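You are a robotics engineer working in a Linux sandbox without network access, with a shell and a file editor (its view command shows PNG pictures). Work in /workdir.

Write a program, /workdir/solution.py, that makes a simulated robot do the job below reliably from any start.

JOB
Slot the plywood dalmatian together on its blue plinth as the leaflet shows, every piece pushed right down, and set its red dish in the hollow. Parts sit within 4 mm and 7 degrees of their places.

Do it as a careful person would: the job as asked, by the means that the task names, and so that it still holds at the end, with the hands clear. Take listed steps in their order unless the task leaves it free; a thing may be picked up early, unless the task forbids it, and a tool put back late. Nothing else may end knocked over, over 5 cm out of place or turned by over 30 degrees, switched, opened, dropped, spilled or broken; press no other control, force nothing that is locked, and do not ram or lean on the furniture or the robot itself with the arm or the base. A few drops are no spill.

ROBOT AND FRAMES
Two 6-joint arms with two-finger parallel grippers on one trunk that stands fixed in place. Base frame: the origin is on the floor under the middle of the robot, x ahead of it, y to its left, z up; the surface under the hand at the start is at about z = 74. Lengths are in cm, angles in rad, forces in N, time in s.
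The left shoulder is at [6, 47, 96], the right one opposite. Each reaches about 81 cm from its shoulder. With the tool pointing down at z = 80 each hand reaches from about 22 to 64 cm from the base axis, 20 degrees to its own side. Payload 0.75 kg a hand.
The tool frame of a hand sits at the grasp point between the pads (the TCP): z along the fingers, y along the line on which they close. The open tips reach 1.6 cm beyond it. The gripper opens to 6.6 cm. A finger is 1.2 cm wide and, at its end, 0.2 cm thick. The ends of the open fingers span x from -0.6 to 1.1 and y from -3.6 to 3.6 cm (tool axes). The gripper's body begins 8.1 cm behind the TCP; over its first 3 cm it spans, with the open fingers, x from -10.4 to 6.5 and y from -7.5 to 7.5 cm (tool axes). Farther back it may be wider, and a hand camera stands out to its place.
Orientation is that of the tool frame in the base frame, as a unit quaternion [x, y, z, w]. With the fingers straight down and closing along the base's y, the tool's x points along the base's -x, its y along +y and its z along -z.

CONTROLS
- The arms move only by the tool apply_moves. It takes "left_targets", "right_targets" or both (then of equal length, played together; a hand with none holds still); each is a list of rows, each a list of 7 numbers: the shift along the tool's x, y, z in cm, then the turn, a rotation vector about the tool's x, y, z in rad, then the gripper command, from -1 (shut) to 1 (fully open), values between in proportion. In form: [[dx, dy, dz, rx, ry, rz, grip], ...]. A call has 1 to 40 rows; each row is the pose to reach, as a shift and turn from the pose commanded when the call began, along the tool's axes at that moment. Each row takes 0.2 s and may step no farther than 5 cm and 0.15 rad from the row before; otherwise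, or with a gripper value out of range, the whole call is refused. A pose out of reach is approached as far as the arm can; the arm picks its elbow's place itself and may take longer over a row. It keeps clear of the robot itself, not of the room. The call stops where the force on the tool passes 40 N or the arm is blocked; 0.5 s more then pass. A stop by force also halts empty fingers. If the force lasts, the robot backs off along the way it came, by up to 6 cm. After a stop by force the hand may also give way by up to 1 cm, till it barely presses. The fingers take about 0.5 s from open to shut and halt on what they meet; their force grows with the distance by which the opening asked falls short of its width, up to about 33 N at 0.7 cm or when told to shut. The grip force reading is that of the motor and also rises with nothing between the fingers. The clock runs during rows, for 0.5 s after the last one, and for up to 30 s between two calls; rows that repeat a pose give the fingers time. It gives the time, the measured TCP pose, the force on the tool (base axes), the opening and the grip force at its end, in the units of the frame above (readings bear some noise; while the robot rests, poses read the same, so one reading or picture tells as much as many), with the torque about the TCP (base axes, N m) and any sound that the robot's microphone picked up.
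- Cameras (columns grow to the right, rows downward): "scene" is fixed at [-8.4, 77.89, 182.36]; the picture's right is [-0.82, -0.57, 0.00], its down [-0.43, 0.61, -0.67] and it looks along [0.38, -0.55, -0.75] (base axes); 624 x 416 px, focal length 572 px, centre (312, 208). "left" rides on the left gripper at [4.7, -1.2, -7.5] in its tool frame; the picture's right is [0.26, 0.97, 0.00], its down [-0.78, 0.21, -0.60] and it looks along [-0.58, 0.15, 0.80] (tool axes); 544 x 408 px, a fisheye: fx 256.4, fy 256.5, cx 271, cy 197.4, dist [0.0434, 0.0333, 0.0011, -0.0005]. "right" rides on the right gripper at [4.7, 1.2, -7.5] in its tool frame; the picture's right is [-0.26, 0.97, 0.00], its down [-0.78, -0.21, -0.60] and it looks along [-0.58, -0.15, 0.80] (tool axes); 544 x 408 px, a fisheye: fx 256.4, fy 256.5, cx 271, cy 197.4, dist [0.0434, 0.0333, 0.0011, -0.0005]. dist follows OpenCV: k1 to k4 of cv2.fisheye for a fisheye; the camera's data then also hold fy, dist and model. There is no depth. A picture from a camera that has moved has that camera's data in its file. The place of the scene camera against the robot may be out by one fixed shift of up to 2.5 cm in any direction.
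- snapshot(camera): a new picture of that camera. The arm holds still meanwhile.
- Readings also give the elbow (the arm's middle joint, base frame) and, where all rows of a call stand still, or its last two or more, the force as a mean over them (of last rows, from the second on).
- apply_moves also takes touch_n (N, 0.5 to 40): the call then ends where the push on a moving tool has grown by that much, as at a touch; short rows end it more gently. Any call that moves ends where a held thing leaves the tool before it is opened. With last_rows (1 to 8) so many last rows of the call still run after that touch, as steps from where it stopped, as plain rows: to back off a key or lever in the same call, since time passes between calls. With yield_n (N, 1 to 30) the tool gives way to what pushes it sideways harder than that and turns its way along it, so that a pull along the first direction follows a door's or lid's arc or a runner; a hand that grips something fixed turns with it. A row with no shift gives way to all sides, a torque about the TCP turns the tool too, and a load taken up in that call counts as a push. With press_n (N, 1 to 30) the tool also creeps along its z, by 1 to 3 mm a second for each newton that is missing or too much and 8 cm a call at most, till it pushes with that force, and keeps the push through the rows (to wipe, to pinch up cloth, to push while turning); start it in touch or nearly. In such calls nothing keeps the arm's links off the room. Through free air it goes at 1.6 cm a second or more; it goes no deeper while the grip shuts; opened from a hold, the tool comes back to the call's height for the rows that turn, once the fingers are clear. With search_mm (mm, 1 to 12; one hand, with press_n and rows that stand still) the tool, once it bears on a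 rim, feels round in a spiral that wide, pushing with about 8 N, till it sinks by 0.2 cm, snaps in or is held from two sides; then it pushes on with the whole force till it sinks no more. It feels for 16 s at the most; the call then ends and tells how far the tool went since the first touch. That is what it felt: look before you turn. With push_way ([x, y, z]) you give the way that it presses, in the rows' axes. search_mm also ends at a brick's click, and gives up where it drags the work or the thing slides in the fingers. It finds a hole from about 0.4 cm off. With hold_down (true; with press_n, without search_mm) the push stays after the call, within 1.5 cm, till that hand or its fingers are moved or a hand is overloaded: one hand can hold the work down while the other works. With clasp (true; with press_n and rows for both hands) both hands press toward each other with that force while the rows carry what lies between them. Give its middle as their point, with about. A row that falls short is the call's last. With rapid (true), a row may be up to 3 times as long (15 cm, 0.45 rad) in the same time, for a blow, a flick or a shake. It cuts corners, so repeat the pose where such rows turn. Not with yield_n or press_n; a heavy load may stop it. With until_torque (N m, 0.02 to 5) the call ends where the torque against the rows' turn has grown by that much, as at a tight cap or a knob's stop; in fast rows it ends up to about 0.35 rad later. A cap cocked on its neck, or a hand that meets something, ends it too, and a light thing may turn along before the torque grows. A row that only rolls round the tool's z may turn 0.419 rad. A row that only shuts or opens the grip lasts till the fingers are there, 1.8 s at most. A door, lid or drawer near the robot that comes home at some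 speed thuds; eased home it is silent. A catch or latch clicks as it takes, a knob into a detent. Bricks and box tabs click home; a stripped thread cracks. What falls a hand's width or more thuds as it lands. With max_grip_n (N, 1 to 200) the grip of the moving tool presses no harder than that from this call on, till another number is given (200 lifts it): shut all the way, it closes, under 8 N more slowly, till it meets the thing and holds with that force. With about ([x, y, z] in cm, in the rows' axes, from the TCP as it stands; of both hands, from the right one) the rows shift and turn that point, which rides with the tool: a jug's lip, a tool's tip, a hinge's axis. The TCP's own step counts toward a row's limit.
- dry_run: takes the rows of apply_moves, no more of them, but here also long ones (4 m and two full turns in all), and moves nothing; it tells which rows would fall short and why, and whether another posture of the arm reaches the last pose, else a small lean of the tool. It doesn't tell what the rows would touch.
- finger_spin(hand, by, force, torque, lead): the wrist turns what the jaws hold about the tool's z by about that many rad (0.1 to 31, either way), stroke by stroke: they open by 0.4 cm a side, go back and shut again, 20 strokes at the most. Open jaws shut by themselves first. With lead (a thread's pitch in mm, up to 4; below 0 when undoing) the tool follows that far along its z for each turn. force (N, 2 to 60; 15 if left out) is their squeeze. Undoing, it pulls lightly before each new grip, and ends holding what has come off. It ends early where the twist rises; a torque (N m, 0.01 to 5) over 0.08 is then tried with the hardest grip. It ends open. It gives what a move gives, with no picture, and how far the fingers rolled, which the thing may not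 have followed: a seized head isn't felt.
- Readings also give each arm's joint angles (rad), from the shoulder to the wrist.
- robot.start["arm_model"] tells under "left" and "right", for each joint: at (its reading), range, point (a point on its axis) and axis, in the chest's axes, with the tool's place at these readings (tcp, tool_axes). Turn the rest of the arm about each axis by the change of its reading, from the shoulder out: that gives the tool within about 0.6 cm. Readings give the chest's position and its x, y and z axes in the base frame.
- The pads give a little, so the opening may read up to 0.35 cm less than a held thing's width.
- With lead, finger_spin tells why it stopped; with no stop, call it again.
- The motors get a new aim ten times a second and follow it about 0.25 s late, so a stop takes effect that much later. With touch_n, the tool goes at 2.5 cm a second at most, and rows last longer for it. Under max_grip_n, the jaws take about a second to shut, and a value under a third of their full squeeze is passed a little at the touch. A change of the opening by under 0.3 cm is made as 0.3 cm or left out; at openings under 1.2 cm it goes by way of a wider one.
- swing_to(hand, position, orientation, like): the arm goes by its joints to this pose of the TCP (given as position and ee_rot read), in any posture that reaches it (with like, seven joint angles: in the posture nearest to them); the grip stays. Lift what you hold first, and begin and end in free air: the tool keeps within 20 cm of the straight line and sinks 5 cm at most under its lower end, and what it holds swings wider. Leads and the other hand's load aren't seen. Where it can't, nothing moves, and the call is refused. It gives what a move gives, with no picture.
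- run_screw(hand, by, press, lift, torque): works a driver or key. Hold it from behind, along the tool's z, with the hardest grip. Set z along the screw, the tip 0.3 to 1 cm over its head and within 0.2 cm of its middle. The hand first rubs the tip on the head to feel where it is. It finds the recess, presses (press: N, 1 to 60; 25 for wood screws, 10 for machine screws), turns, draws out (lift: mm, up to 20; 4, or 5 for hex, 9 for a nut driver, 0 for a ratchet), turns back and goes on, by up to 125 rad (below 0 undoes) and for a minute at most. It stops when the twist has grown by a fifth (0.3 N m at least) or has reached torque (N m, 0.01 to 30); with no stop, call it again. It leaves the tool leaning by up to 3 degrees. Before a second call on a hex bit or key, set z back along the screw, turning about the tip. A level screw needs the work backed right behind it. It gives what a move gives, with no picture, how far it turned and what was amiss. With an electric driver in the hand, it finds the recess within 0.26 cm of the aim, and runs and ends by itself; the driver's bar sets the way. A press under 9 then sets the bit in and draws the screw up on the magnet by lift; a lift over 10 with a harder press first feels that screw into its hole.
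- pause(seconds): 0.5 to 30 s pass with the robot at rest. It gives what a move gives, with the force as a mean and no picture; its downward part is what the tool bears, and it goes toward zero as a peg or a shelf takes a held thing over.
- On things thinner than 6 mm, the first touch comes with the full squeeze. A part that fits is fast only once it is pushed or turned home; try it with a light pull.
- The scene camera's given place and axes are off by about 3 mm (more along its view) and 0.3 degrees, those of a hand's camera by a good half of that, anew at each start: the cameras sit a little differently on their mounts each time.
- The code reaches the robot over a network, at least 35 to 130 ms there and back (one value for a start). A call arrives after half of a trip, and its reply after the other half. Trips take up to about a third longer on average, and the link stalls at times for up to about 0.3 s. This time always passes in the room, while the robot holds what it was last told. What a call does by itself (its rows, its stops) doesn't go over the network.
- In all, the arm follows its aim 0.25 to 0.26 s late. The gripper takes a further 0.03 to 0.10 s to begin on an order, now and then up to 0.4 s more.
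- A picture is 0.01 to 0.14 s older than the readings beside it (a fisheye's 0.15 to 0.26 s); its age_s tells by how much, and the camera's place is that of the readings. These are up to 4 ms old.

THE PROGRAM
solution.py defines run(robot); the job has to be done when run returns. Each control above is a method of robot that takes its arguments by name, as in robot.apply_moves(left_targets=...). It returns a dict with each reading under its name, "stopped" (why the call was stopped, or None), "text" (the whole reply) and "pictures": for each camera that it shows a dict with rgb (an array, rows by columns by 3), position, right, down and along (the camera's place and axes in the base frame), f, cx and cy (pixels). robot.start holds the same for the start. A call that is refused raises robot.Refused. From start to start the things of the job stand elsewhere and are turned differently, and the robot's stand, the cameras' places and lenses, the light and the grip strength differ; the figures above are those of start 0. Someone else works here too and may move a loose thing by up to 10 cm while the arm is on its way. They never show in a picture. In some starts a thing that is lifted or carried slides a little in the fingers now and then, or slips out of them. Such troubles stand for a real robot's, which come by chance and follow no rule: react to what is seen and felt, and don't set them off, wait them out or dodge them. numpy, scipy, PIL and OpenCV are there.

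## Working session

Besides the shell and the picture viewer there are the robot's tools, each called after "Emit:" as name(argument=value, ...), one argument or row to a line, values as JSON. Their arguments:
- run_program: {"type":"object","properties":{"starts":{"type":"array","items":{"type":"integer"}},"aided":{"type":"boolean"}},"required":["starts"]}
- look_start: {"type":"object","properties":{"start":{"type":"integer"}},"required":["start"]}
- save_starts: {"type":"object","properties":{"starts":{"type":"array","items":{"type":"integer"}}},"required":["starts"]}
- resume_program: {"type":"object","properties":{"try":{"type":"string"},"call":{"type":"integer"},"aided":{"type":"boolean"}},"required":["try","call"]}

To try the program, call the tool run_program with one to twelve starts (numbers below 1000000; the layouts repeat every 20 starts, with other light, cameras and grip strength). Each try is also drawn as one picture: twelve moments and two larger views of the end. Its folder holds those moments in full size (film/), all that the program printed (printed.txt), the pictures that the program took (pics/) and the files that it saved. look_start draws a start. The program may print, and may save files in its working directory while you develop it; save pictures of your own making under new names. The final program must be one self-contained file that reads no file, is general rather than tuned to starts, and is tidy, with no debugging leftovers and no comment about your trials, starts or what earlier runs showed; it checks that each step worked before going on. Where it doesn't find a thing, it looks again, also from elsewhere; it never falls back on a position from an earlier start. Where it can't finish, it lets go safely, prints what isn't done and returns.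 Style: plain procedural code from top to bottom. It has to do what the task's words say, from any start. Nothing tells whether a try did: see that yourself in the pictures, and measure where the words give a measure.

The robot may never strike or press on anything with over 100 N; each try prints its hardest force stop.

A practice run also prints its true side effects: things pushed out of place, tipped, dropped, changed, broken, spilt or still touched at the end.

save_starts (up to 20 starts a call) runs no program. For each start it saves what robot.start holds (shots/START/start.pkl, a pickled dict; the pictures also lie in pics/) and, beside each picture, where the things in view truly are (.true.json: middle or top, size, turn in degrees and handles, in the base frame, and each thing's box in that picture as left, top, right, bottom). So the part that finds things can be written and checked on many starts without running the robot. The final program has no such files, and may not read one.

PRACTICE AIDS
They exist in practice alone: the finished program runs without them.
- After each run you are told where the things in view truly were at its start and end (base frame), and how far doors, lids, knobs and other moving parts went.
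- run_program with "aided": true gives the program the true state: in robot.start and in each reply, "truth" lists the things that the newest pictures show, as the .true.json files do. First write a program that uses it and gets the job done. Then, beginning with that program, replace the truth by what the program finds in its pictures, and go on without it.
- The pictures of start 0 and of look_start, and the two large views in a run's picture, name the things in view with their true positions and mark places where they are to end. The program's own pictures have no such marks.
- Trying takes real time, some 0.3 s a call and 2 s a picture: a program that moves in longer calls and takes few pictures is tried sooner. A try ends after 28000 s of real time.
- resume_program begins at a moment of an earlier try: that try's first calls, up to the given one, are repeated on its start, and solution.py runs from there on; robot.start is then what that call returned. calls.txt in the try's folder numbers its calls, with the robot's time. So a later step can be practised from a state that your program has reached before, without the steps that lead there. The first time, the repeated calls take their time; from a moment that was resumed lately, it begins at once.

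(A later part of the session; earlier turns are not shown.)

View /tmp/a.png

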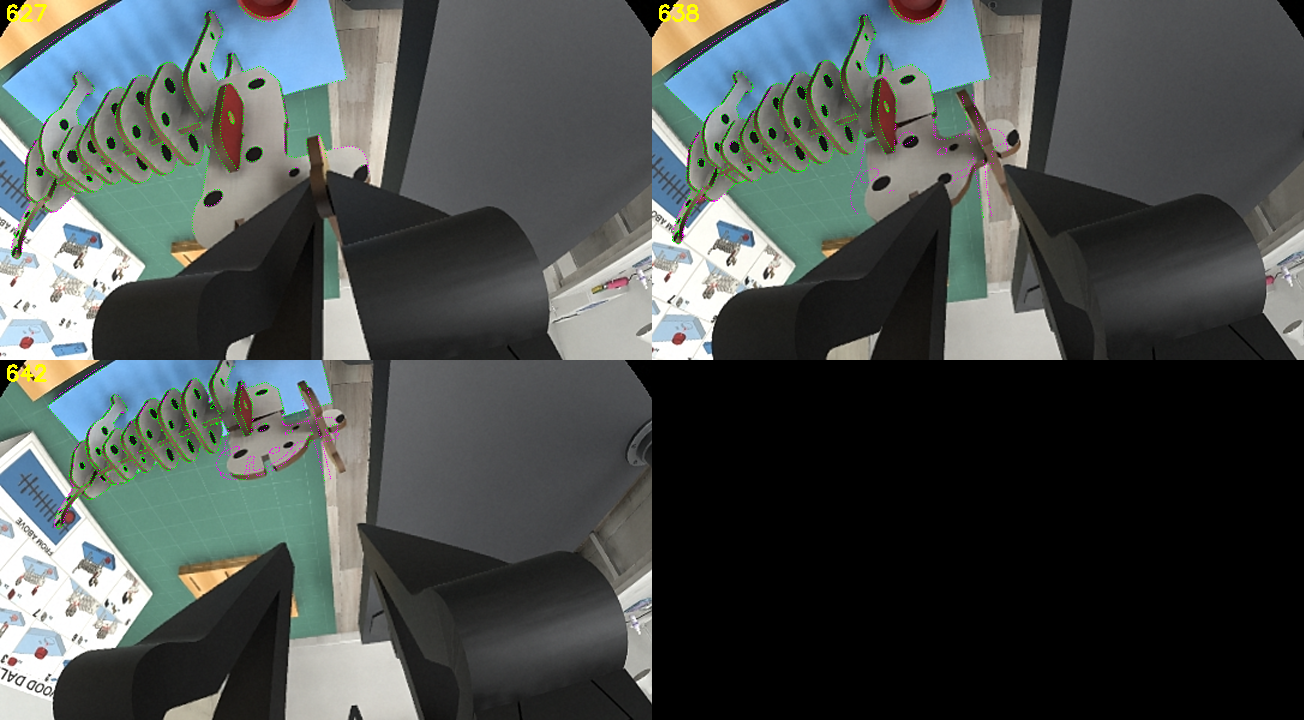

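```bash
cd /workdir; wc -l dev/*.py; cat dev/p0_head.py dev/p1_vision.py
```

```text
    88 dev/base0.py
     4 dev/ed.py
    23 dev/faces.py
    51 dev/feas.py
    13 dev/feas2.py
    13 dev/jl.py
    12 dev/kin.py
    52 dev/lib.py
    15 dev/off.py
    11 dev/p0_head.py
   360 dev/p1_vision.py
    76 dev/p2_arm.py
   165 dev/p3_parts.py
   107 dev/p4_motion.py
   257 dev/p5_world.py
   201 dev/p6_plan.py
   195 dev/p7_push.py
   424 dev/p8_build.py
    28 dev/refit.py
    13 dev/refit2.py
    41 dev/replay.py
    12 dev/reshow.py
    10 dev/rows.py
    14 dev/show.py
    33 dev/simpush.py
    64 dev/t1.py
    26 dev/t2.py
    10 dev/t3.py
    11 dev/t4.py
    29 dev/t5.py
    17 dev/t6.py
    23 dev/t7.py
    31 dev/tbase.py
    41 dev/tlog.py
    21 dev/view.py
  2491 total
import cv2
import numpy as np
from scipy import ndimage, sparse
from scipy.spatial.transform import Rotation as Rot

TABLE_Z = 74.0
PIXEL = 0.0
EDGE_NOISE = 1.2
BLOOM = 0.45
HANDS = ('left', 'right')

# ---------------------------------------------------------------- geometry

def turn(axis, degrees):
    return Rot.from_euler(axis, degrees, degrees=True).as_matrix()


def pose(position=(0, 0, 0), rotation=np.eye(3)):
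    T = np.eye(4)
    T[:3, :3], T[:3, 3] = rotation, position
    return T


def inv(T):
    return pose(-T[:3, :3].T @ T[:3, 3], T[:3, :3].T)


def apply(T, points):
    return np.asarray(points, float) @ T[:3, :3].T + T[:3, 3]


def nudge(d):
    """The pose of a shift d[:3] and a rotation vector d[3:]."""
    return pose(d[:3], Rot.from_rotvec(d[3:]).as_matrix())


def gap(A, B):
    """Shift and rotation vector from pose A to pose B, in A's axes."""
    D = inv(A) @ B
    return np.r_[D[:3, 3], Rot.from_matrix(D[:3, :3]).as_rotvec()]


def unit(v):
    return v / np.maximum(np.linalg.norm(v, axis=-1, keepdims=True), 1e-9)


def spread(cm, degrees):
    return np.r_[np.ones(3) * cm, np.radians(np.ones(3) * degrees)]


# ---------------------------------------------------------------- shapes

COLOURS = {
    'unknown': (90, 90, 90), 'mat': (68, 112, 95), 'blue': (90, 145, 215), 'blue side': (42, 85, 135),
    'blue slot': (30, 50, 85), 'hollow': (70, 115, 175), 'wood': (190, 145, 92), 'wood side': (125, 85, 45),
    'wood slot': (60, 42, 28), 'white': (145, 141, 134), 'cut': (88, 65, 50), 'spot': (38, 36, 36),
    'red': (130, 34, 30), 'stud': (150, 105, 35), 'black': (38, 34, 34), 'tan': (120, 92, 50),
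    'dish rim': (175, 52, 48), 'dish': (110, 18, 16)}
LABEL = {name: k for k, name in enumerate(COLOURS)}
TONE_AXES = np.array([(1, 1, 1), (1, 0, -1), (1, -2, 1)]).T / np.sqrt([3, 2, 6]) * (0.75, 1.5, 1.5)
SHARPNESS = (0.75, 0.45, 0.45)


def tone(rgb):
    """Brightness and two hues on a log scale. Brightness, which shadows change, counts less."""
    return (np.log(rgb + 25.0) @ TONE_AXES).astype(np.float32)


LOG_COLOURS = tone(np.array(list(COLOURS.values())))


def circle(u, v, radius, n=20):
    a = np.arange(n) * 2 * np.pi / n
    return np.c_[u + radius * np.cos(a), v + radius * np.sin(a)]


def rectangle(u, v, width, height):
    return np.array([(-1, -1), (1, -1), (1, 1), (-1, 1)]) * (width / 2, height / 2) + (u, v)


def along_outline(outline, step):
    """Points spaced along a closed outline, with its direction at each."""
    points, ways = [], []
    for a, b in zip(outline, np.roll(outline, -1, 0)):
        n = max(1, round(np.linalg.norm(b - a) / step))
        points += [a + (b - a) * (k + 0.5) / n for k in range(n)]
        ways += [unit(b - a)] * n
    return np.array(points), np.array(ways)


def make_shape(outline, thick, face, side, marks=(), step=0.15, faces=2):
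    """A slab: an outline in (u, v), thick along w, with coloured marks. A symmetric one looks alike from behind."""
    outline = np.array(outline, float)
    low, high = outline.min(0), outline.max(0)
    flip = -1 if np.allclose(np.sort(outline[:, 0]), np.sort(-outline[:, 0])) else 1
    cell = 0.02
    chart = np.zeros(np.ceil((high - low)[::-1] / cell).astype(int) + 2, np.uint8)
    points, ways = [], []
    for line, label, pitch in [(outline, face, step)] + [(m, name, min(step, 0.2)) for m, name in marks]:
        inside = chart > 0
        cv2.fillPoly(chart, [np.round((line - low) / cell * 8).astype(np.int32)], LABEL[label], shift=3)
        if line is not outline:
            chart[~inside] = 0
        p, t = along_outline(line, pitch)
        for w, sense in [(thick / 2, 1), (-thick / 2, flip)][:faces]:
            points.append(np.c_[p * (sense, 1), np.full(len(p), w)])
            ways.append(np.c_[t * (sense, 1), np.zeros(len(p))])
    if len(outline) == 4:
        points.append([(u, v, w * thick) for u, v in outline for w in np.linspace(-0.35, 0.35, 5)])
        ways.append([(0, 0, 1)] * 20)
    return {'outline': outline, 'low': np.r_[low, -thick / 2], 'high': np.r_[high, thick / 2], 'cell': cell,
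            'chart': chart, 'flip': flip, 'side': LABEL[side], 'points': np.concatenate(points),
            'ways': np.concatenate(ways)}


def cast(origin, rays, bodies):
    """Distance, colour label and body number of what each ray meets first."""
    far = np.full(len(rays), 500.0)
    label = np.zeros(len(rays), int)
    owner = np.full(len(rays), -1)
    t = (TABLE_Z - origin[2]) / np.minimum(rays[:, 2], -1e-6)
    far[t < far], label[t < 500] = t[t < far], LABEL['mat']
    for number, (shape, T) in enumerate(bodies):
        o, d = apply(inv(T), origin), rays @ T[:3, :3]
        d = np.where(np.abs(d) < 1e-9, 1e-9, d)
        a, b = (shape['low'] - o) / d, (shape['high'] - o) / d
        first, last = np.minimum(a, b), np.maximum(a, b)
        k = np.nonzero((first.max(1) < last.min(1)) & (last.min(1) > 0) & (first.max(1) < far))[0]
        if not len(k):
            continue
        d, t0, t1 = d[k], first[k, 2], last[k, 2]
        on_face = (o[:2] + t0[:, None] * d[:, :2]) * (shape['flip'] if o[2] < 0 else 1, 1)
        cell = np.round((on_face - shape['low'][:2]) / shape['cell'])
        within = (cell >= 0).all(1) & (cell < shape['chart'].shape[::-1]).all(1) & (t0 > 0)
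        cell = np.where(within[:, None], cell, 0).astype(int)
        met = np.where(within, shape['chart'][cell[:, 1], cell[:, 0]], 0)
        t = np.where(met > 0, t0, np.inf)
        m = np.nonzero(met == 0)[0]
        if len(m):
            start = shape['outline'] - o[:2]
            edge = np.roll(start, -1, 0) - start
            cross = d[m, :1] * edge[:, 1] - d[m, 1:2] * edge[:, 0] + 1e-12
            s = (start[:, 0] * edge[:, 1] - start[:, 1] * edge[:, 0]) / cross
            f = (start[:, 0] * d[m, 1:2] - start[:, 1] * d[m, :1]) / cross
            good = (f >= 0) & (f <= 1) & (s > np.maximum(t0[m, None], 0)) & (s < t1[m, None])
            t[m], met[m] = np.where(good, s, np.inf).min(1), shape['side']
        nearer = t < far[k]
        k = k[nearer]
        far[k], label[k], owner[k] = t[nearer], met[nearer], number
    return far, label, owner


# ---------------------------------------------------------------- cameras

def to_pixels(lens, X):
    """Pixels of points given in the camera's axes."""
    r = np.maximum(np.hypot(X[..., 0], X[..., 1]), 1e-9)
    t = np.arctan2(r, X[..., 2])
    if 'dist' in lens:
        k, t2 = lens['dist'], np.minimum(t * t, 2.5)
        scale = t * (1 + t2 * (k[0] + t2 * (k[1] + t2 * (k[2] + t2 * k[3])))) / r
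    else:
        scale = np.tan(np.minimum(t, 1.5)) / r
    return np.stack([lens['cx'] + PIXEL + lens['f'] * scale * X[..., 0],
                     lens['cy'] + PIXEL + lens.get('fy', lens['f']) * scale * X[..., 1]], -1)


def to_rays(lens, pixels):
    """Unit rays in the camera's axes through these pixels."""
    q = (pixels - (lens['cx'] + PIXEL, lens['cy'] + PIXEL)) / (lens['f'], lens.get('fy', lens['f']))
    r = np.maximum(np.linalg.norm(q, axis=-1), 1e-9)
    t = np.arctan(r)
    if 'dist' in lens:
        k = lens['dist']
        grid = np.linspace(0, 1.5, 600)
        t = np.interp(r, grid * (1 + grid ** 2 * (k[0] + grid ** 2 * (k[1] + grid ** 2 * (k[2] + grid ** 2 * k[3])))), grid)
    return np.concatenate([q * (np.sin(t) / r)[..., None], np.cos(t)[..., None]], -1)


def camera_pose(picture):
    axes = np.array([picture['right'], picture['down'], picture['along']], float).T
    return pose(picture['position'], Rot.from_matrix(axes).as_matrix())


FINGER_HULLS = [
    np.array([(0.85, 0, 1.7), (0.85, 0.2, 1.7), (0.05, 0, 1.7), (0.05, 0.2, 1.7), (2.1, 0.2, -3.5), (2.1, 2.0, -3.5),
              (-2.7, 0.4, -5.5), (-2.7, 2.5, -5.5)]),
    np.array([(x, y, z) for x, z in [(2.6, -5.7), (2.75, -4.7), (2.2, -3.75), (1.2, -3.4), (-2.7, -5.5), (-2.7, -8)]
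              for y in (0.2, 2.7)] + [(1.6, 0.2, -8), (1.6, 3.6, -8)])]


def free_pixels(picture, mount=None, opening=0.0):
    """Where the picture shows the room: not its rim, nor the hand's own fingers."""
    rows, columns = picture['rgb'].shape[:2]
    free = np.zeros((rows, columns), np.uint8)
    free[4:-4, 4:-4] = 1
    if mount is not None:
        v, u = np.mgrid[:rows, :columns]
        free[(np.hypot(u - picture['cx'], v - picture['cy']) > 288) | (v > 375)] = 0
        fingers = np.zeros_like(free)
        for side in (-1, 1):
            for hull in FINGER_HULLS:
                P = apply(inv(mount), hull * (1, side, 1) + (0, side * opening / 2, 0))
                P = ((P[:, None] + P[None]) / 2).reshape(-1, 3)
                cv2.fillConvexPoly(fingers, cv2.convexHull(to_pixels(picture, P).astype(np.int32)), 1)
        free[cv2.dilate(fingers, np.ones((11, 11), np.uint8)) > 0] = 0
    return free > 0


# ---------------------------------------------------------------- fitting shapes to a picture

def read_at(image, pixels):
    p = pixels.astype(np.float32)
    return cv2.remap(image, p[..., 0], p[..., 1], cv2.INTER_LINEAR, borderMode=cv2.BORDER_REPLICATE)


def seen_edges(view, camera, bodies, wanted):
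    """The edge points of the wanted bodies that the camera should see, with the step in colour across each."""
    lens, back = view['picture'], inv(camera)
    local = np.concatenate([bodies[k][0]['points'] for k in wanted])
    way = np.concatenate([bodies[k][0]['ways'] @ bodies[k][1][:3, :3].T for k in wanted])
    world = np.concatenate([apply(bodies[k][1], bodies[k][0]['points']) for k in wanted])
    owner = np.concatenate([np.full(len(bodies[k][0]['points']), k) for k in wanted])
    pixel = to_pixels(lens, apply(back, world))
    tangent = (to_pixels(lens, apply(back, world + 0.01 * way)) - pixel) * 100
    at = np.clip(np.round(pixel).astype(int), 0, np.array(view['free'].shape[::-1]) - 1)
    k = np.nonzero(view['free'][at[:, 1], at[:, 0]])[0]
    sight = world[k] - camera[:3, 3]
    k = k[cast(camera[:3, 3], unit(sight), bodies)[0] > np.linalg.norm(sight, axis=1) - 0.06]
    heading = (np.arctan2(tangent[k, 1], tangent[k, 0]) // 0.8).astype(int) + 4
    k = k[np.unique(((at[k, 0] // 2) * 1000 + at[k, 1] // 2) * 10 + heading, return_index=True)[1]]
    normal = unit(tangent[k])[:, ::-1] * (1, -1)
    across = pixel[k, None] + normal[:, None] * np.array([-1.3, 1.3, -2.8, 2.8])[:, None]
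    rays = to_rays(lens, across.reshape(-1, 2)) @ camera[:3, :3].T
    label = cast(camera[:3, 3], rays, bodies)[1].reshape(-1, 4)
    sides = LOG_COLOURS[label[:, :2]]
    step = (sides[:, 1] - sides[:, 0]) * SHARPNESS
    size = np.linalg.norm(step, axis=1)
    scatter = np.array([0.33, 0.085, 0.05]) ** 2 + (0.4 * step) ** 2 + (np.abs(sides).max(1) * (0, 0.13, 0.13)) ** 2
    worth = np.minimum(size / 0.45, 1) ** 2 * 0.4 ** (label[:, :2] != label[:, 2:]).sum(1)
    edges = {'local': local[k], 'owner': owner[k], 'normal': normal, 'step': step, 'scatter': scatter,
             'worth': worth, 'label': label[:, :2]}
    return {key: values[(size > 0.17) & (label > 0).all(1)] for key, values in edges.items()}


def edge_motion(view, camera, bodies, edges, loose):
    """Pixels of the edge points, and how they move as the camera and each loose body are nudged."""
    X = np.zeros((len(edges['owner']), 3))
    J = np.zeros((len(X), 3, 6 + 6 * len(loose)))
    for k in np.unique(edges['owner']):
        m = edges['owner'] == k
        X[m] = apply(inv(camera) @ bodies[k][1], edges['local'][m])
    for column, (frame, members) in enumerate([(view['pivot'], None)] + loose):
        m = np.ones(len(X), bool) if members is None else np.isin(edges['owner'], members)
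        F = frame if members is None else inv(camera) @ frame
        block = np.zeros((m.sum(), 3, 6))
        block[:, :, :3] = F[:3, :3]
        block[:, :, 3:] = np.cross(F[:3, :3].T[None], (X[m] - F[:3, 3])[:, None]).transpose(0, 2, 1)
        J[m, :, 6 * column:6 * column + 6] = -block if members is None else block
    pixel = to_pixels(view['picture'], X)
    D = np.stack([(to_pixels(view['picture'], X + 1e-3 * e) - pixel) * 1e3 for e in np.eye(3)], -1)
    return pixel, D @ J


def muted(step):
    """A step in colour with its brightness capped, as a face in the light may be far brighter than usual."""
    return np.concatenate([0.8 * np.tanh(step[..., :1] / 0.8), step[..., 1:]], -1)


def match_edges(view, pixel, edges, reach):
    """How far along its normal each edge point finds its edge in the picture, and how clear that edge is."""
    s = np.arange(-np.ceil(reach) - 2, np.ceil(reach) + 2.1, 0.5)
    normal = edges['normal']
    line = pixel[:, None] + normal[:, None] * s[:, None]
    side = normal[:, None, ::-1] * (0.8, -0.8)
    profile = (read_at(view['log'], line + side) + read_at(view['log'], line - side)) / 2
    change = profile[:, 4:] - profile[:, :-4]
    s = s[2:-2]
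    unlike = ((muted(change) - muted(edges['step'][:, None])) ** 2 / edges['scatter'][:, None]).sum(2)
    size = np.linalg.norm(change, axis=2)
    clear = np.clip(size / 0.12 - 0.4, 0, 1) * np.minimum(3 * np.exp(-unlike / 2), 1)
    clear *= read_at(view['free'].astype(np.float32), line[:, 2:-2]) > 0.5
    peak = (size[:, 1:-1] >= size[:, :-2]) & (size[:, 1:-1] > size[:, 2:])
    score = peak * (clear * np.tanh(size / 0.3) * np.exp(-0.5 * (s / (0.8 * reach)) ** 2))[:, 1:-1]
    k, n = score.argmax(1) + 1, np.arange(len(pixel))
    a, b, c = size[n, k - 1], size[n, k], size[n, k + 1]
    shift = s[k] + 0.25 * np.clip((a - c) / np.minimum(a - 2 * b + c, -1e-6), -1, 1)
    shift += BLOOM * change[n, k, 0] * np.abs(change[n, k, 0])
    return shift, clear[n, k] * (score.max(1) > 0)


def coarse_search(view, pixel, motion, edges, sigma):
    """The nudge within about sigma that lays the edge points best on edges of the picture."""
    rng = np.random.default_rng(0)
    k = rng.permutation(len(pixel))[:350]
    pixel, motion = pixel[k], motion[k]
    template = (edges['normal'][k, :, None] * unit(edges['step'][k])[:, None]).reshape(-1, 6).astype(np.float32)
    size = np.linalg.norm(edges['step'][k], axis=1)
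    mean, root = np.zeros(len(sigma)), np.diag(sigma)
    rows, columns = view['free'].shape
    for _ in range(9):
        wobble = np.sqrt(np.mean(np.sum((motion @ root) ** 2, axis=(1, 2))))
        if wobble < 1.2:
            break
        blur = float(np.clip(wobble / 5, 1.0, 5.0))
        soft = cv2.GaussianBlur(view['log'], (0, 0), blur)
        slope = np.concatenate([np.gradient(soft, axis=1), np.gradient(soft, axis=0)], 2) * (2.5 * blur + 1)
        slope *= view['free'][..., None]
        tries = mean + rng.standard_normal((1200, len(sigma))) @ root.T
        at = np.round(pixel + np.einsum('nij,kj->kni', motion, tries)).astype(int)
        found = slope[np.clip(at[..., 1], 0, rows - 1), np.clip(at[..., 0], 0, columns - 1)]
        score = np.tanh(np.einsum('knc,nc->kn', found, template) / (1.1 * size)).mean(1)
        score -= 0.002 * ((tries / sigma) ** 2).sum(1)
        best = tries[np.argsort(-score)[:30]]
        mean = best[:10].mean(0)
        root = np.linalg.cholesky(0.8 * np.cov(best.T) + 0.15 * root @ root.T)
    return mean


def fit(view, camera, camera_sigma, bodies, wanted, loose=(), search=True):
    """Moves the camera and the loose groups of bodies until the wanted bodies' edges lie on the picture's.

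    bodies: (shape, pose) pairs. loose: (frame, body numbers, sigma) for each group that may be off as one.
    Gives the camera, the bodies, each body's count of edge points and of those found, and the remaining doubt.
    """
    sigma = np.concatenate([camera_sigma] + [group[2] for group in loose]) + 1e-6
    x = np.zeros(len(sigma))

    def placed():
        moved, frames = list(bodies), []
        for n, (frame, members, _) in reversed(list(enumerate(loose))):
            shift = frame @ nudge(x[6 * n + 6:6 * n + 12]) @ inv(frame)
            frames = [(shift @ f if set(m) <= set(members) else f, m) for f, m in frames]
            frames.insert(0, (shift @ frame, members))
            for k in members:
                moved[k] = (moved[k][0], shift @ moved[k][1])
        return camera @ view['pivot'] @ nudge(x[:6]) @ inv(view['pivot']), moved, frames

    result = {'camera': camera, 'frames': [group[0] for group in loose], 'bodies': list(bodies),
              'doubt': np.diag(sigma ** 2), 'hits': np.zeros(len(bodies)), 'count': np.zeros(len(bodies))}
    for stage, reach in enumerate([0] * search + [6, 4, 3, 2.5, 2, 2, 1.5, 1.5]):
        now, moved, frames = placed()
        if stage in (0, 1, 3, 6):
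            edges = seen_edges(view, now, moved, wanted)
        if len(edges['owner']) < 12:
            return result
        pixel, motion = edge_motion(view, now, moved, edges, frames)
        if reach == 0:
            x += coarse_search(view, pixel, motion, edges, sigma)
            continue
        shift, clear = match_edges(view, pixel, edges, reach)
        A = np.einsum('ni,nij->nj', edges['normal'], motion)
        step = np.zeros(len(x))
        for _ in range(4):
            weight = clear / (1 + ((shift - A @ step) / (0.25 * reach)) ** 2) ** 2 / EDGE_NOISE ** 2
            H = A.T @ (A * weight[:, None]) + np.diag(sigma ** -2)
            step = np.linalg.solve(H, A.T @ (weight * shift) - x / sigma ** 2)
        x += step
    now, moved, frames = placed()
    hit = (clear > 0.3) & (np.abs(shift - A @ step) < 1.1)
    count = np.bincount(edges['owner'], edges['worth'], len(bodies))
    result.update(camera=now, frames=[f for f, _ in frames], bodies=moved, count=count, edges=edges, hit=hit,
                  hits=np.bincount(edges['owner'], hit * edges['worth'], len(bodies)),
                  doubt=np.linalg.inv(H), pixel=pixel, rest=shift - A @ step)
    return result


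def make_view(picture, mount=None, opening=0.0):
    smooth = cv2.GaussianBlur(picture['rgb'].astype(np.float32), (0, 0), 0.5)
    return {'picture': picture, 'log': tone(smooth), 'free': free_pixels(picture, mount, opening),
            'pivot': np.eye(4) if mount is None else inv(mount)}
```

```bash
cd /workdir; cat dev/p2_arm.py dev/p3_parts.py dev/p4_motion.py
```

```text
# ---------------------------------------------------------------- arm kinematics

SHOULDER = {'left': np.array([6.0, 47.0, 96.0]), 'right': np.array([6.0, -47.0, 96.0])}
SENSE = {'left': -1.0, 'right': 1.0}
UPPER_ARM = np.array([5.95, 0.0, 30.0])
UPPER_LENGTH = np.linalg.norm(UPPER_ARM)
FOREARM = 30.0
HAND = 19.98
GREATEST_LEAN = 1.37
DOWN = np.diag([-1.0, 1.0, -1.0])
HAND_BALLS = np.array([(4.8, 0, -8, 1.2)] + [(x, side * y, z, radius) for side in (1, -1) for x, y, z, radius in [
    (0, 3.9, -1.7, 1.3), (0, 3.4, -4.7, 2.7), (0, 4.2, -8.5, 3.3), (-7.9, 2.6, -10.2, 2.2)]])


def chain(hand, q):
    """The tool's pose at these six joint angles, with each joint's point and axis."""
    R, p = np.eye(3), SHOULDER[hand]
    points, axes = [], []
    for angle, axis, link in zip(q, 'zyyzyz', [0, UPPER_ARM, (0, 0, FOREARM), 0, 0, (0, 0, HAND)]):
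        way = np.array([0.0, 1.0, 0.0]) if axis == 'y' else np.array([0.0, 0.0, SENSE[hand]])
        points.append(p)
        axes.append(R @ way)
        R = R @ Rot.from_rotvec(way * angle).as_matrix()
        p = p + R @ (np.zeros(3) + link)
    return pose(p, R), np.array(points), np.array(axes)


def wrist_of(hand, T):
    """The wrist's place from the shoulder, for one pose of the tool or many."""
    return T[..., :3, 3] - HAND * T[..., :3, 2] - SHOULDER[hand]


def spare_stretch(hand, T):
    """How much farther the wrist could go, with the upper arm leaning no more than it may."""
    x, y, z = np.moveaxis(wrist_of(hand, T), -1, 0)
    out = np.hypot(x, y)
    lean = np.minimum(np.arctan2(out, z), GREATEST_LEAN)
    return FOREARM - np.hypot(out - UPPER_LENGTH * np.sin(lean), z - UPPER_LENGTH * np.cos(lean))


def off_body(T):
    """The hand's distance from the robot's platform and from the feet of its arms."""
    x, y, z = np.moveaxis(T[..., :3, :] @ np.c_[HAND_BALLS[:, :3], np.ones(len(HAND_BALLS))].T, -2, 0)
    platform = np.maximum(x - 17.8, 0) ** 2 + np.maximum(z - 82.6, 0) ** 2
    feet = np.maximum(np.hypot(x - 6, np.abs(y) - 47) - 9.5, 0) ** 2 + np.maximum(z - 104, 0) ** 2
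    return (np.sqrt(np.minimum(platform, feet)) - HAND_BALLS[:, 3]).min(-1)


def spare_room(hand, T):
    return np.minimum(spare_stretch(hand, T), 4 * (off_body(T) - 1.2))


def joints_for(hand, T):
    """Joint angles with the elbow up; a pose too far off gives those of the straight arm."""
    x, y, z = np.moveaxis(wrist_of(hand, T), -1, 0)
    offset = np.arctan2(UPPER_ARM[0], UPPER_ARM[2])
    cosine = (x * x + y * y + z * z - UPPER_LENGTH ** 2 - FOREARM ** 2) / (2 * UPPER_LENGTH * FOREARM)
    bend, swing = np.arccos(np.clip(cosine, -1, 1)), np.arctan2(y, x)
    lift = np.arctan2(np.hypot(x, y), z) - np.arctan2(FOREARM * np.sin(bend), UPPER_LENGTH + FOREARM * np.cos(bend))
    a, b, c = np.moveaxis(T[..., :3, :3], (-2, -1), (0, 1))
    a, b = np.cos(swing) * a + np.sin(swing) * b, np.cos(swing) * b - np.sin(swing) * a
    a, c = np.cos(lift + bend) * a - np.sin(lift + bend) * c, np.cos(lift + bend) * c + np.sin(lift + bend) * a
    s = SENSE[hand]
    return np.stack([s * swing, lift - offset, bend + offset, s * np.arctan2(b[2], a[2]),
                     np.arccos(np.clip(c[2], -1, 1)), s * np.arctan2(c[1], -c[0])], -1)


def leaning(position, bearing, tilt):
    """A tool pose that points down, with the camera toward the bearing and the wrist tilted that way (degrees)."""
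    return pose(position, turn('z', bearing - 180) @ turn('y', -tilt) @ DOWN)


def bearing_of(way):
    return np.degrees(np.arctan2(way[1], way[0]))


# ---------------------------------------------------------------- the kit

def pairs(text):
    return [tuple(float(x) for x in pair.split(',')) for pair in text.split()]


def mirrored(text):
    """A symmetric outline from its right half."""
    half = pairs(text)
    return half + [(-u, v) for u, v in reversed(half) if u > 0]


def slot(u, mouth, floor):
    """A chamfered slot in an outline that runs anticlockwise."""
    s = np.sign(floor - mouth)
    return [(u - 0.36 * s, mouth), (u - 0.215 * s, mouth + 0.28 * s), (u - 0.215 * s, floor),
            (u + 0.215 * s, floor), (u + 0.215 * s, mouth + 0.28 * s), (u + 0.36 * s, mouth)]


def spots(text, colour='spot'):
    """Ellipses, each given by its middle, its two radii and the angle of the first."""
    return [(circle(0, 0, 1) * (a, b) @ turn('z', angle)[:2, :2].T + (u, v), colour)
            for u, v, a, b, angle in pairs(text)]


def plywood(outline, face='white', marks=()):
    return make_shape(outline, 0.4, face, 'cut', marks)


SHAPES = {
    'front legs': plywood(mirrored(
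        '.95,6.75 1.12,6.65 1.2,6.45 1.2,2.25 .96,1.97 .9,1.83 .9,1.15 1.25,1.15 1.25,.31 1.45,0 2.44,0 2.65,.31 '
        '2.65,1.15 3,1.15 3,1.75 2.86,2.04 2.6,2.28 2.6,7.5 2.7,8 2.7,9.62 2.64,10 2.37,10.5 1.96,10.81 1.41,10.95 '
        '.36,10.95 .215,10.67 .215,9.15'),
        marks=spots('1.9,3.57,.28,.34,166 -1.89,5.15,.33,.39,12 1.69,7.75,.33,.39,122 -1.5,9.13,.42,.49,105')),
    'hind legs': plywood(mirrored(
        '.41,6.75 .61,6.56 .77,5.94 1.06,5.38 1.34,5.09 1.7,4.78 1.7,2.3 1.4,2.01 1.3,1.85 1.3,1.15 1.7,1.15 1.7,.31 '
        '1.9,0 2.9,0 3.1,.31 3.1,1.15 3.5,1.15 3.5,1.74 3.42,1.97 3.28,2.11 2.9,2.3 2.9,5.63 3.06,6.07 3.22,6.73 '
        '3.29,7.57 3.23,8.38 3.02,9.14 2.71,9.73 2.21,10.19 2.09,10.47 1.95,10.66 1.66,10.87 1.31,10.95 .36,10.95 '
        '.215,10.67 .215,9.15'),
        marks=spots('-2.29,3.75,.29,.34,101 2,6.75,.42,.49,9 -2,8.13,.5,.59,170 1.4,9.54,.33,.39,51')),
    'backbone': plywood(
        pairs('-11,6.4 -10.62,2.37 -9.45,0') + slot(-6, 0, 2) + slot(7.2, 0, 2) + pairs('10.8,0 10.98,2.85 10.78,3')
        + slot(9.4, 3, 1.6) + pairs('7.87,3 7.6,3.9 7.4,4')
        + [p for u in (5, 2.8, 0.6, -1.6, -3.8) for p in slot(u, 4, 2)] + pairs('-5.8,4 -6.54,6.2 -6.7,6.4')
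        + slot(-8.4, 6.4, 5),
        marks=spots('-.54,1,.41,.49,63 3.86,1,.41,.49,175 8.35,1.22,.33,.38,129 -4.92,1.2,.41,.49,131 '
                    '-9.21,2,.5,.59,42 1.66,2.6,.33,.39,29 -2.73,2.8,.33,.39,99 6.06,2.82,.33,.39,138 '
                    '-7.42,4.4,.41,.49,97')),
    'large rib': plywood(mirrored(
        '.215,3 .215,.28 .36,0 1.19,0 1.63,.07 2.05,.24 2.35,.46 2.69,.9 2.86,1.35 2.9,1.66 2.9,4.2 2.86,4.63 '
        '2.68,5.14 2.4,5.49 2.05,5.77 1.61,5.95 1.21,6'),
        marks=spots('-1.49,1.61,.33,.39,106 1.8,2.41,.5,.59,144 -.2,4,.25,.29,45 -1.7,4.2,.55,.64,58 1.2,5,.38,.44,7')),
    'small rib': plywood(mirrored(
        '.215,1.8 .215,.28 .36,0 1.2,.02 1.56,.15 1.74,.29 1.99,.62 2.1,1 2.1,3.3 2.04,3.68 1.81,4.06 1.46,4.31 '
        '1.15,4.4'),
        marks=spots('-1.2,1.41,.37,.44,175 1.09,3.01,.46,.54,164 -.8,3.6,.25,.29,89')),
    'collar': plywood(mirrored(
        '.215,1.2 .215,.28 .36,0 1.2,0 1.78,.17 2,.4 2.17,.72 2.3,1.2 2.3,3.93 2.15,4.49 1.98,4.75 1.71,4.96 1.3,5.1 '
        '.36,5.1 .215,4.82 .215,3.9'), 'red', spots('1.4,2.58,.3,.3,0 -1.4,2.58,.3,.3,0', 'stud')),
    'rump': plywood(mirrored(
        '.215,1.8 .215,.28 .36,0 1.72,0 2.19,.16 2.46,.42 2.59,.74 2.59,2.47 2.47,2.94 1.56,5.08 1.34,5.33 1.07,5.46 '
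        '.73,5.5 .36,5.5 .215,5.22 .215,4.4'),
        marks=spots('1.59,1.02,.29,.34,99 -1.4,2.01,.5,.59,128 1.19,3.21,.33,.39,6')),
    'tail': plywood(
        pairs('-1.55,.15 -1.43,0') + slot(-0.47, 0, 1.25)
        + pairs('.95,0 1.09,.1 1.09,2 1.33,2.73 1.48,3.27 1.55,3.98 1.54,4.44 1.39,5.19 1.17,5.69 .77,6.38 .45,6.6 '
                '.24,6.59 .06,6.48 .02,6.27 .33,5.73 .52,5.25 .59,4.68 .5,3.98 .39,3.6 .15,3.1 -.31,2.5 -.63,2.2 '
                '-.93,2.01 -1.49,1.96 -1.55,1.78'),
        marks=spots('.63,3,.34,.4,73 1.04,4.58,.26,.3,166 .45,6.15,.42,.42,0')),
    'head': plywood(
        pairs('-3.83,4.43 -3.9,4.06 -3.89,3.27 -3.77,2.92 -3.51,2.66 -3.28,2.56 -2.9,2.53 -.95,2.53 -.62,2.32 -.49,2 '
              '-.49,0') + slot(1.92, 0, 1.4)
        + pairs('3.52,0 3.52,3.11 3.59,3.41 3.79,3.77 3.9,4.48 3.78,5.11 3.42,5.74 2.88,6.21 2.18,6.52')
        + slot(1.53, 6.58, 5) + pairs('.5,6.51 -.2,6.2 -.66,5.83 -1.12,5.14 -1.31,4.94 -1.51,4.85')
        + slot(-2.27, 4.84, 4.34) + pairs('-3.21,4.84 -3.46,4.78 -3.69,4.62'),
        marks=spots('1.01,1.64,.42,.5,20 -.88,3.34,.21,.25,120 2.92,3.63,.42,.5,97 -3.6,4.26,.45,.5,153 .03,5.03,.32,.32,0')),
    'bone': plywood(mirrored(
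        '.215,1.4 .215,1 .36,.75 1.6,.75 1.65,.3 1.9,.06 2.25,0 2.6,.1 2.9,.4 3,.78 2.9,1.15 2.7,1.45 2.9,1.75 3,2.12 '
        '2.9,2.5 2.6,2.8 2.25,2.9 1.9,2.84 1.65,2.6 1.6,2.15'), 'tan'),
    'ears': plywood(mirrored(
        '.215,1.95 .215,1.07 .36,.8 1.26,.8 1.4,.67 1.68,.26 2,.02 2.6,0 2.79,.11 3,.43 3.13,.87 3.19,1.43 3.13,2.11 '
        '2.98,2.77 2.65,3.49 2.35,3.85 2.06,4.06 1.7,4.1 1.43,4.04 1.14,4.1'), 'black'),
    'dish': make_shape(circle(0, 0, 2.15, 32), 2.4, 'dish rim', 'dish', [(circle(0, 0, 1.85, 32), 'dish')], faces=1),
    'plinth': make_shape(
        rectangle(0, 0, 30, 13), 2.8, 'blue', 'blue side',
        [(rectangle(u, side * v, 0.68, 1.68), 'blue slot') for u, v in ((-6.4, 1.95), (6.8, 2.4)) for side in (1, -1)]
        + [(circle(-11.17, -3.29, 2.35, 32), 'hollow')], 0.3),
    'rack': make_shape(rectangle(0, 0, 24, 21), 2.4, 'wood', 'wood side', step=0.3)}

UPRIGHT = turn('x', 90)

# Each rack's pieces, with their places (u, v) on it.
RACKS = {
    'left rack': {'hind legs': (-7.2, 8.25), 'front legs': (1.0, 8.25), 'rump': (8.2, 8.25),
                  'large rib a': (-7.15, 0.75), 'small rib a': (0.85, 0.75), 'large rib b': (8.1, 0.75),
                  'ears': (-7.2, -6.75), 'large rib c': (1.05, -6.75), 'small rib b': (8.2, -6.75)},
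    'right rack': {'backbone': (0.0, 8.25), 'head': (-6.2, 0.75), 'tail': (2.2, 0.75), 'collar': (8.45, 0.75),
                   'bone': (-6.25, -6.75), 'dish': (5.0, -5.8)}}


def kind_of(name):
    return name[:-2] if 'rib' in name else name.split()[-1] if 'rack' in name else name


def racked(rack, name):
    """A piece's pose on its rack."""
    u, v = RACKS[rack][name]
    return pose((u, v, 1.2)) if name == 'dish' else pose((u, v, 0), UPRIGHT)


# The leaflet's steps. For each piece: its place (u, z) on the plinth and the pieces that it slots into.
STEPS = {
    'dish': (-11.17, 2.05, ()),
    'front legs': (-6.4, 0.25, ()),
    'hind legs': (6.8, 0.25, ()),
    'backbone': (-0.4, 7.4, ('front legs', 'hind legs')),
    'large rib a': (-4.2, 6.4, ('backbone',)),
    'large rib b': (-2.0, 6.4, ('backbone',)),
    'large rib c': (0.2, 6.4, ('backbone',)),
    'small rib a': (2.4, 7.6, ('backbone',)),
    'small rib b': (4.6, 7.6, ('backbone',)),
    'collar': (-8.8, 11.2, ('backbone',)),
    'rump': (9.0, 7.2, ('backbone',)),
    'tail': (9.47, 10.35, ('rump',)),
    'head': (-10.72, 13.7, ('collar',)),
    'bone': (-12.99, 16.64, ('head',)),
    'ears': (-9.19, 16.75, ('head',))}

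# For each kind of piece: the points (u, v) that have to meet their slots, and the heights above its place at
# which it can catch on a rim: first where the two slots' mouths meet, then where a mouth meets a slot's floor.
JOINTS = {
    'dish': ([(2, 0), (0, 2), (-2, 0), (0, -2)], [0.6]), 'front legs': ([(-1.95, 0), (1.95, 0)], [1.15]),
    'hind legs': ([(-2.4, 0), (2.4, 0)], [1.15]), 'backbone': ([(-6, 2), (7.2, 2)], [3.8, 2.0]),
    'large rib': ([(0, 3)], [5.0, 3.0, 2.0]), 'small rib': ([(0, 1.8)], [3.8, 2.0]),
    'collar': ([(0, 1.2)], [2.6, 1.4]), 'rump': ([(0, 1.8)], [3.2, 1.8]), 'tail': ([(-0.47, 1.25)], [2.35, 1.25]),
    'head': ([(1.92, 1.4)], [2.6, 1.4]), 'bone': ([(0, 1.4)], [1.15, 0.65]), 'ears': ([(0, 1.95)], [2.73, 1.58])}
LENGTHWISE = ('backbone', 'tail', 'head')
HOLLOW_V = -3.29

# Where the fingertips go on each kind of piece: (u, v, the way along u that the wrist leans).
GRIPS = {
    'front legs': [(0.3, 8.0, 1)], 'hind legs': [(0.3, 8.0, 1)], 'large rib': [(1.2, 4.0, 1)],
    'small rib': [(1.1, 2.7, 1)], 'collar': [(0.7, 3.2, 1)], 'rump': [(0.5, 3.8, 1)], 'ears': [(1.2, 2.2, 1)],
    'bone': [(2.0, 1.6, 1)], 'head': [(0.3, 4.0, -1), (2.2, 4.0, 1)], 'tail': [(1.2, 3.3, -1), (0.5, 3.3, 1)],
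    'backbone': [(0.2, 1.9, -1), (-2.0, 1.9, -1), (-6.9, 4.4, -1), (-1.2, 1.9, 1), (3.2, 1.9, 1), (5.5, 1.9, 1)]}
FINGERTIP = np.array([0.45, 0.0, 1.65])


def seated(name, way=1):
    """A piece's pose on the plinth; a piece that stands across the dog may face either way."""
    u, z = STEPS[name][:2]
    if name == 'dish':
        return pose((u, HOLLOW_V, z), turn('z', way))
    return pose((u, 0, z), UPRIGHT if name in LENGTHWISE else turn('z', 90 * way) @ UPRIGHT)


def joint_points(name):
    return np.array([(u, v, 0) for u, v in JOINTS[kind_of(name)][0]])


def hand_for(name):
    return 'left' if name in RACKS['left rack'] else 'right'


# ---------------------------------------------------------------- moving the soft arms

ARMS = {}
FULL_OPENING = 6.6
FRICTION_LAG = np.array([5, 12, 5, 3, 3, 5]) * 1e-3
LEAST_MOVE = np.array([1.5, 2, 2, 3, 3, 3]) * 1e-3
JOINT_NOISE = np.array([2, 2.5, 5, 3, 4, 3]) * 1e-3
STIFFNESS = np.array([63, 200, 200, 40, 70, 20]) * 100


def note_readings(reply):
    for hand in HANDS:
        arm = ARMS[hand]
        arm['read'] = pose(reply[hand + '_position'], Rot.from_quat(reply[hand + '_ee_rot']).as_matrix())
        arm['q'] = joints_for(hand, arm['read'])
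        arm['opening'] = reply[hand + '_gripper_width']


def start_arms(start):
    """Each joint rests off its command by a sag, and by a lag against the way it moved: 'trail' learns both."""
    for hand in HANDS:
        ARMS[hand] = {'grip': FULL_OPENING, 'trail': np.c_[np.zeros(6), FRICTION_LAG], 'residue': np.eye(4),
                      'trail doubt': np.tile(np.diag([8e-3, 2e-3]) ** 2, (6, 1, 1)), 'way': np.zeros(6),
                      'midplane': 0.0}
    note_readings(start)
    for arm in ARMS.values():
        arm['command'] = arm['q'].copy()


def learn_trail(arm, moved, travel):
    arm['trail doubt'] += np.diag([1.2e-2, 2e-3]) ** 2 * min(travel, 0.5) + np.diag([8e-4, 2e-4]) ** 2
    for j in np.nonzero(moved)[0]:
        h, P = np.array([1, -arm['way'][j]]), arm['trail doubt'][j]
        gain = P @ h / (h @ P @ h + JOINT_NOISE[j] ** 2)
        arm['trail'][j] += gain * (arm['q'][j] - arm['command'][j] - h @ arm['trail'][j])
        P -= np.outer(gain, h @ P)
    arm['trail'][:, 1] = np.clip(arm['trail'][:, 1], 0.6 * FRICTION_LAG, 1.7 * FRICTION_LAG)


def send(robot, hand, commands, **options):
    """Plays these joint commands, split into rows that are short enough. Tells whether they ran to their end."""
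    arm = ARMS[hand]
    rows = [arm['command']]
    for q in commands:
        d = gap(chain(hand, rows[-1])[0], chain(hand, q)[0])
        n = int(max(np.linalg.norm(d[:3]) / 4, np.linalg.norm(d[3:]) / 0.12)) + 1
        rows += list(np.linspace(rows[-1], q, n + 1)[1:])
    grip = float(np.clip(2 * arm['grip'] / FULL_OPENING - 1, -1, 1))
    for first in range(1, len(rows), 40):
        base = chain(hand, arm['command'])[0]
        targets = [gap(base, chain(hand, q)[0]).tolist() + [grip] for q in rows[first:first + 40]]
        reply = robot.apply_moves(**{hand + '_targets': targets}, **options)
        note_readings(reply)
        arm['command'] = rows[first:first + 40][-1]
        if reply['stopped'] or 'as far as' in reply['text']:
            arm['command'], arm['trail'][:, 0] = arm['q'].copy(), 0
            arm['trail doubt'][:, 0, 0] += 12e-3 ** 2
            return False
    return True


def follow(robot, hand, path, free=True, **options):
    """Moves the joints through these readings, leading each joint by its sag and lag."""
    arm = ARMS[hand]
    sag, lag = arm['trail'].T
    begin = last = arm['q']
    commands, slid = [arm['command']], np.zeros(6)
    for q in path:
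        moves = np.abs(q - last) > LEAST_MOVE
        way = np.where(moves, np.sign(q - last), arm['way'])
        lead = np.where(moves, way * lag - sag, commands[-1] - last)
        if (way != arm['way']).any():
            commands.append(np.where(way != arm['way'], last + lead, commands[-1]))
        slid = np.where(way == arm['way'], slid, 0) + moves * np.abs(q - last)
        last, arm['way'] = np.where(moves, q, last), way
        commands.append(np.where(moves, q + lead, commands[-1]))
    arrived = send(robot, hand, commands[1:] + commands[-1:], **options)
    if arrived and free:
        slid = np.minimum(slid, np.abs(arm['q'] - begin) + 0.02 * (len(path) > 1))
        learn_trail(arm, slid > 3e-3, np.abs(arm['q'] - begin)[:3].sum())
    return arrived


def shove(robot, hand, path):
    """Moves the joints through these readings against a load, adding what level force the fingertips need."""
    arm, force = ARMS[hand], np.zeros(2)
    sag, lag = arm['trail'].T
    for q in path + path[-1:] * 2:
        T, points, axes = chain(hand, q)
        lever = np.cross(axes, apply(T, FINGERTIP) - points)[:, :2]
        give = lever / STIFFNESS[:, None]
        arm['way'] = np.where(np.abs(q - arm['q']) > LEAST_MOVE, np.sign(q - arm['q']), arm['way'])
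        command = q + arm['way'] * lag - sag + give @ force
        if not send(robot, hand, list(np.linspace(arm['command'], command, 4)[1:]) + [command]):
            return
        miss = apply(T, FINGERTIP) - apply(arm['read'], FINGERTIP)
        force += 0.8 * np.linalg.solve(lever.T @ give + 0.06 * np.eye(2), miss[:2])
        DEBUG('   shove', miss, force, FORCE(hand))
        if np.linalg.norm(force) > 24 or abs(miss[2]) > 1.1 or (q is path[-1] and np.linalg.norm(miss[:2]) < 0.3):
            return


def set_grip(robot, hand, opening, **options):
    ARMS[hand]['grip'] = opening
    send(robot, hand, [ARMS[hand]['command']], **options)
```

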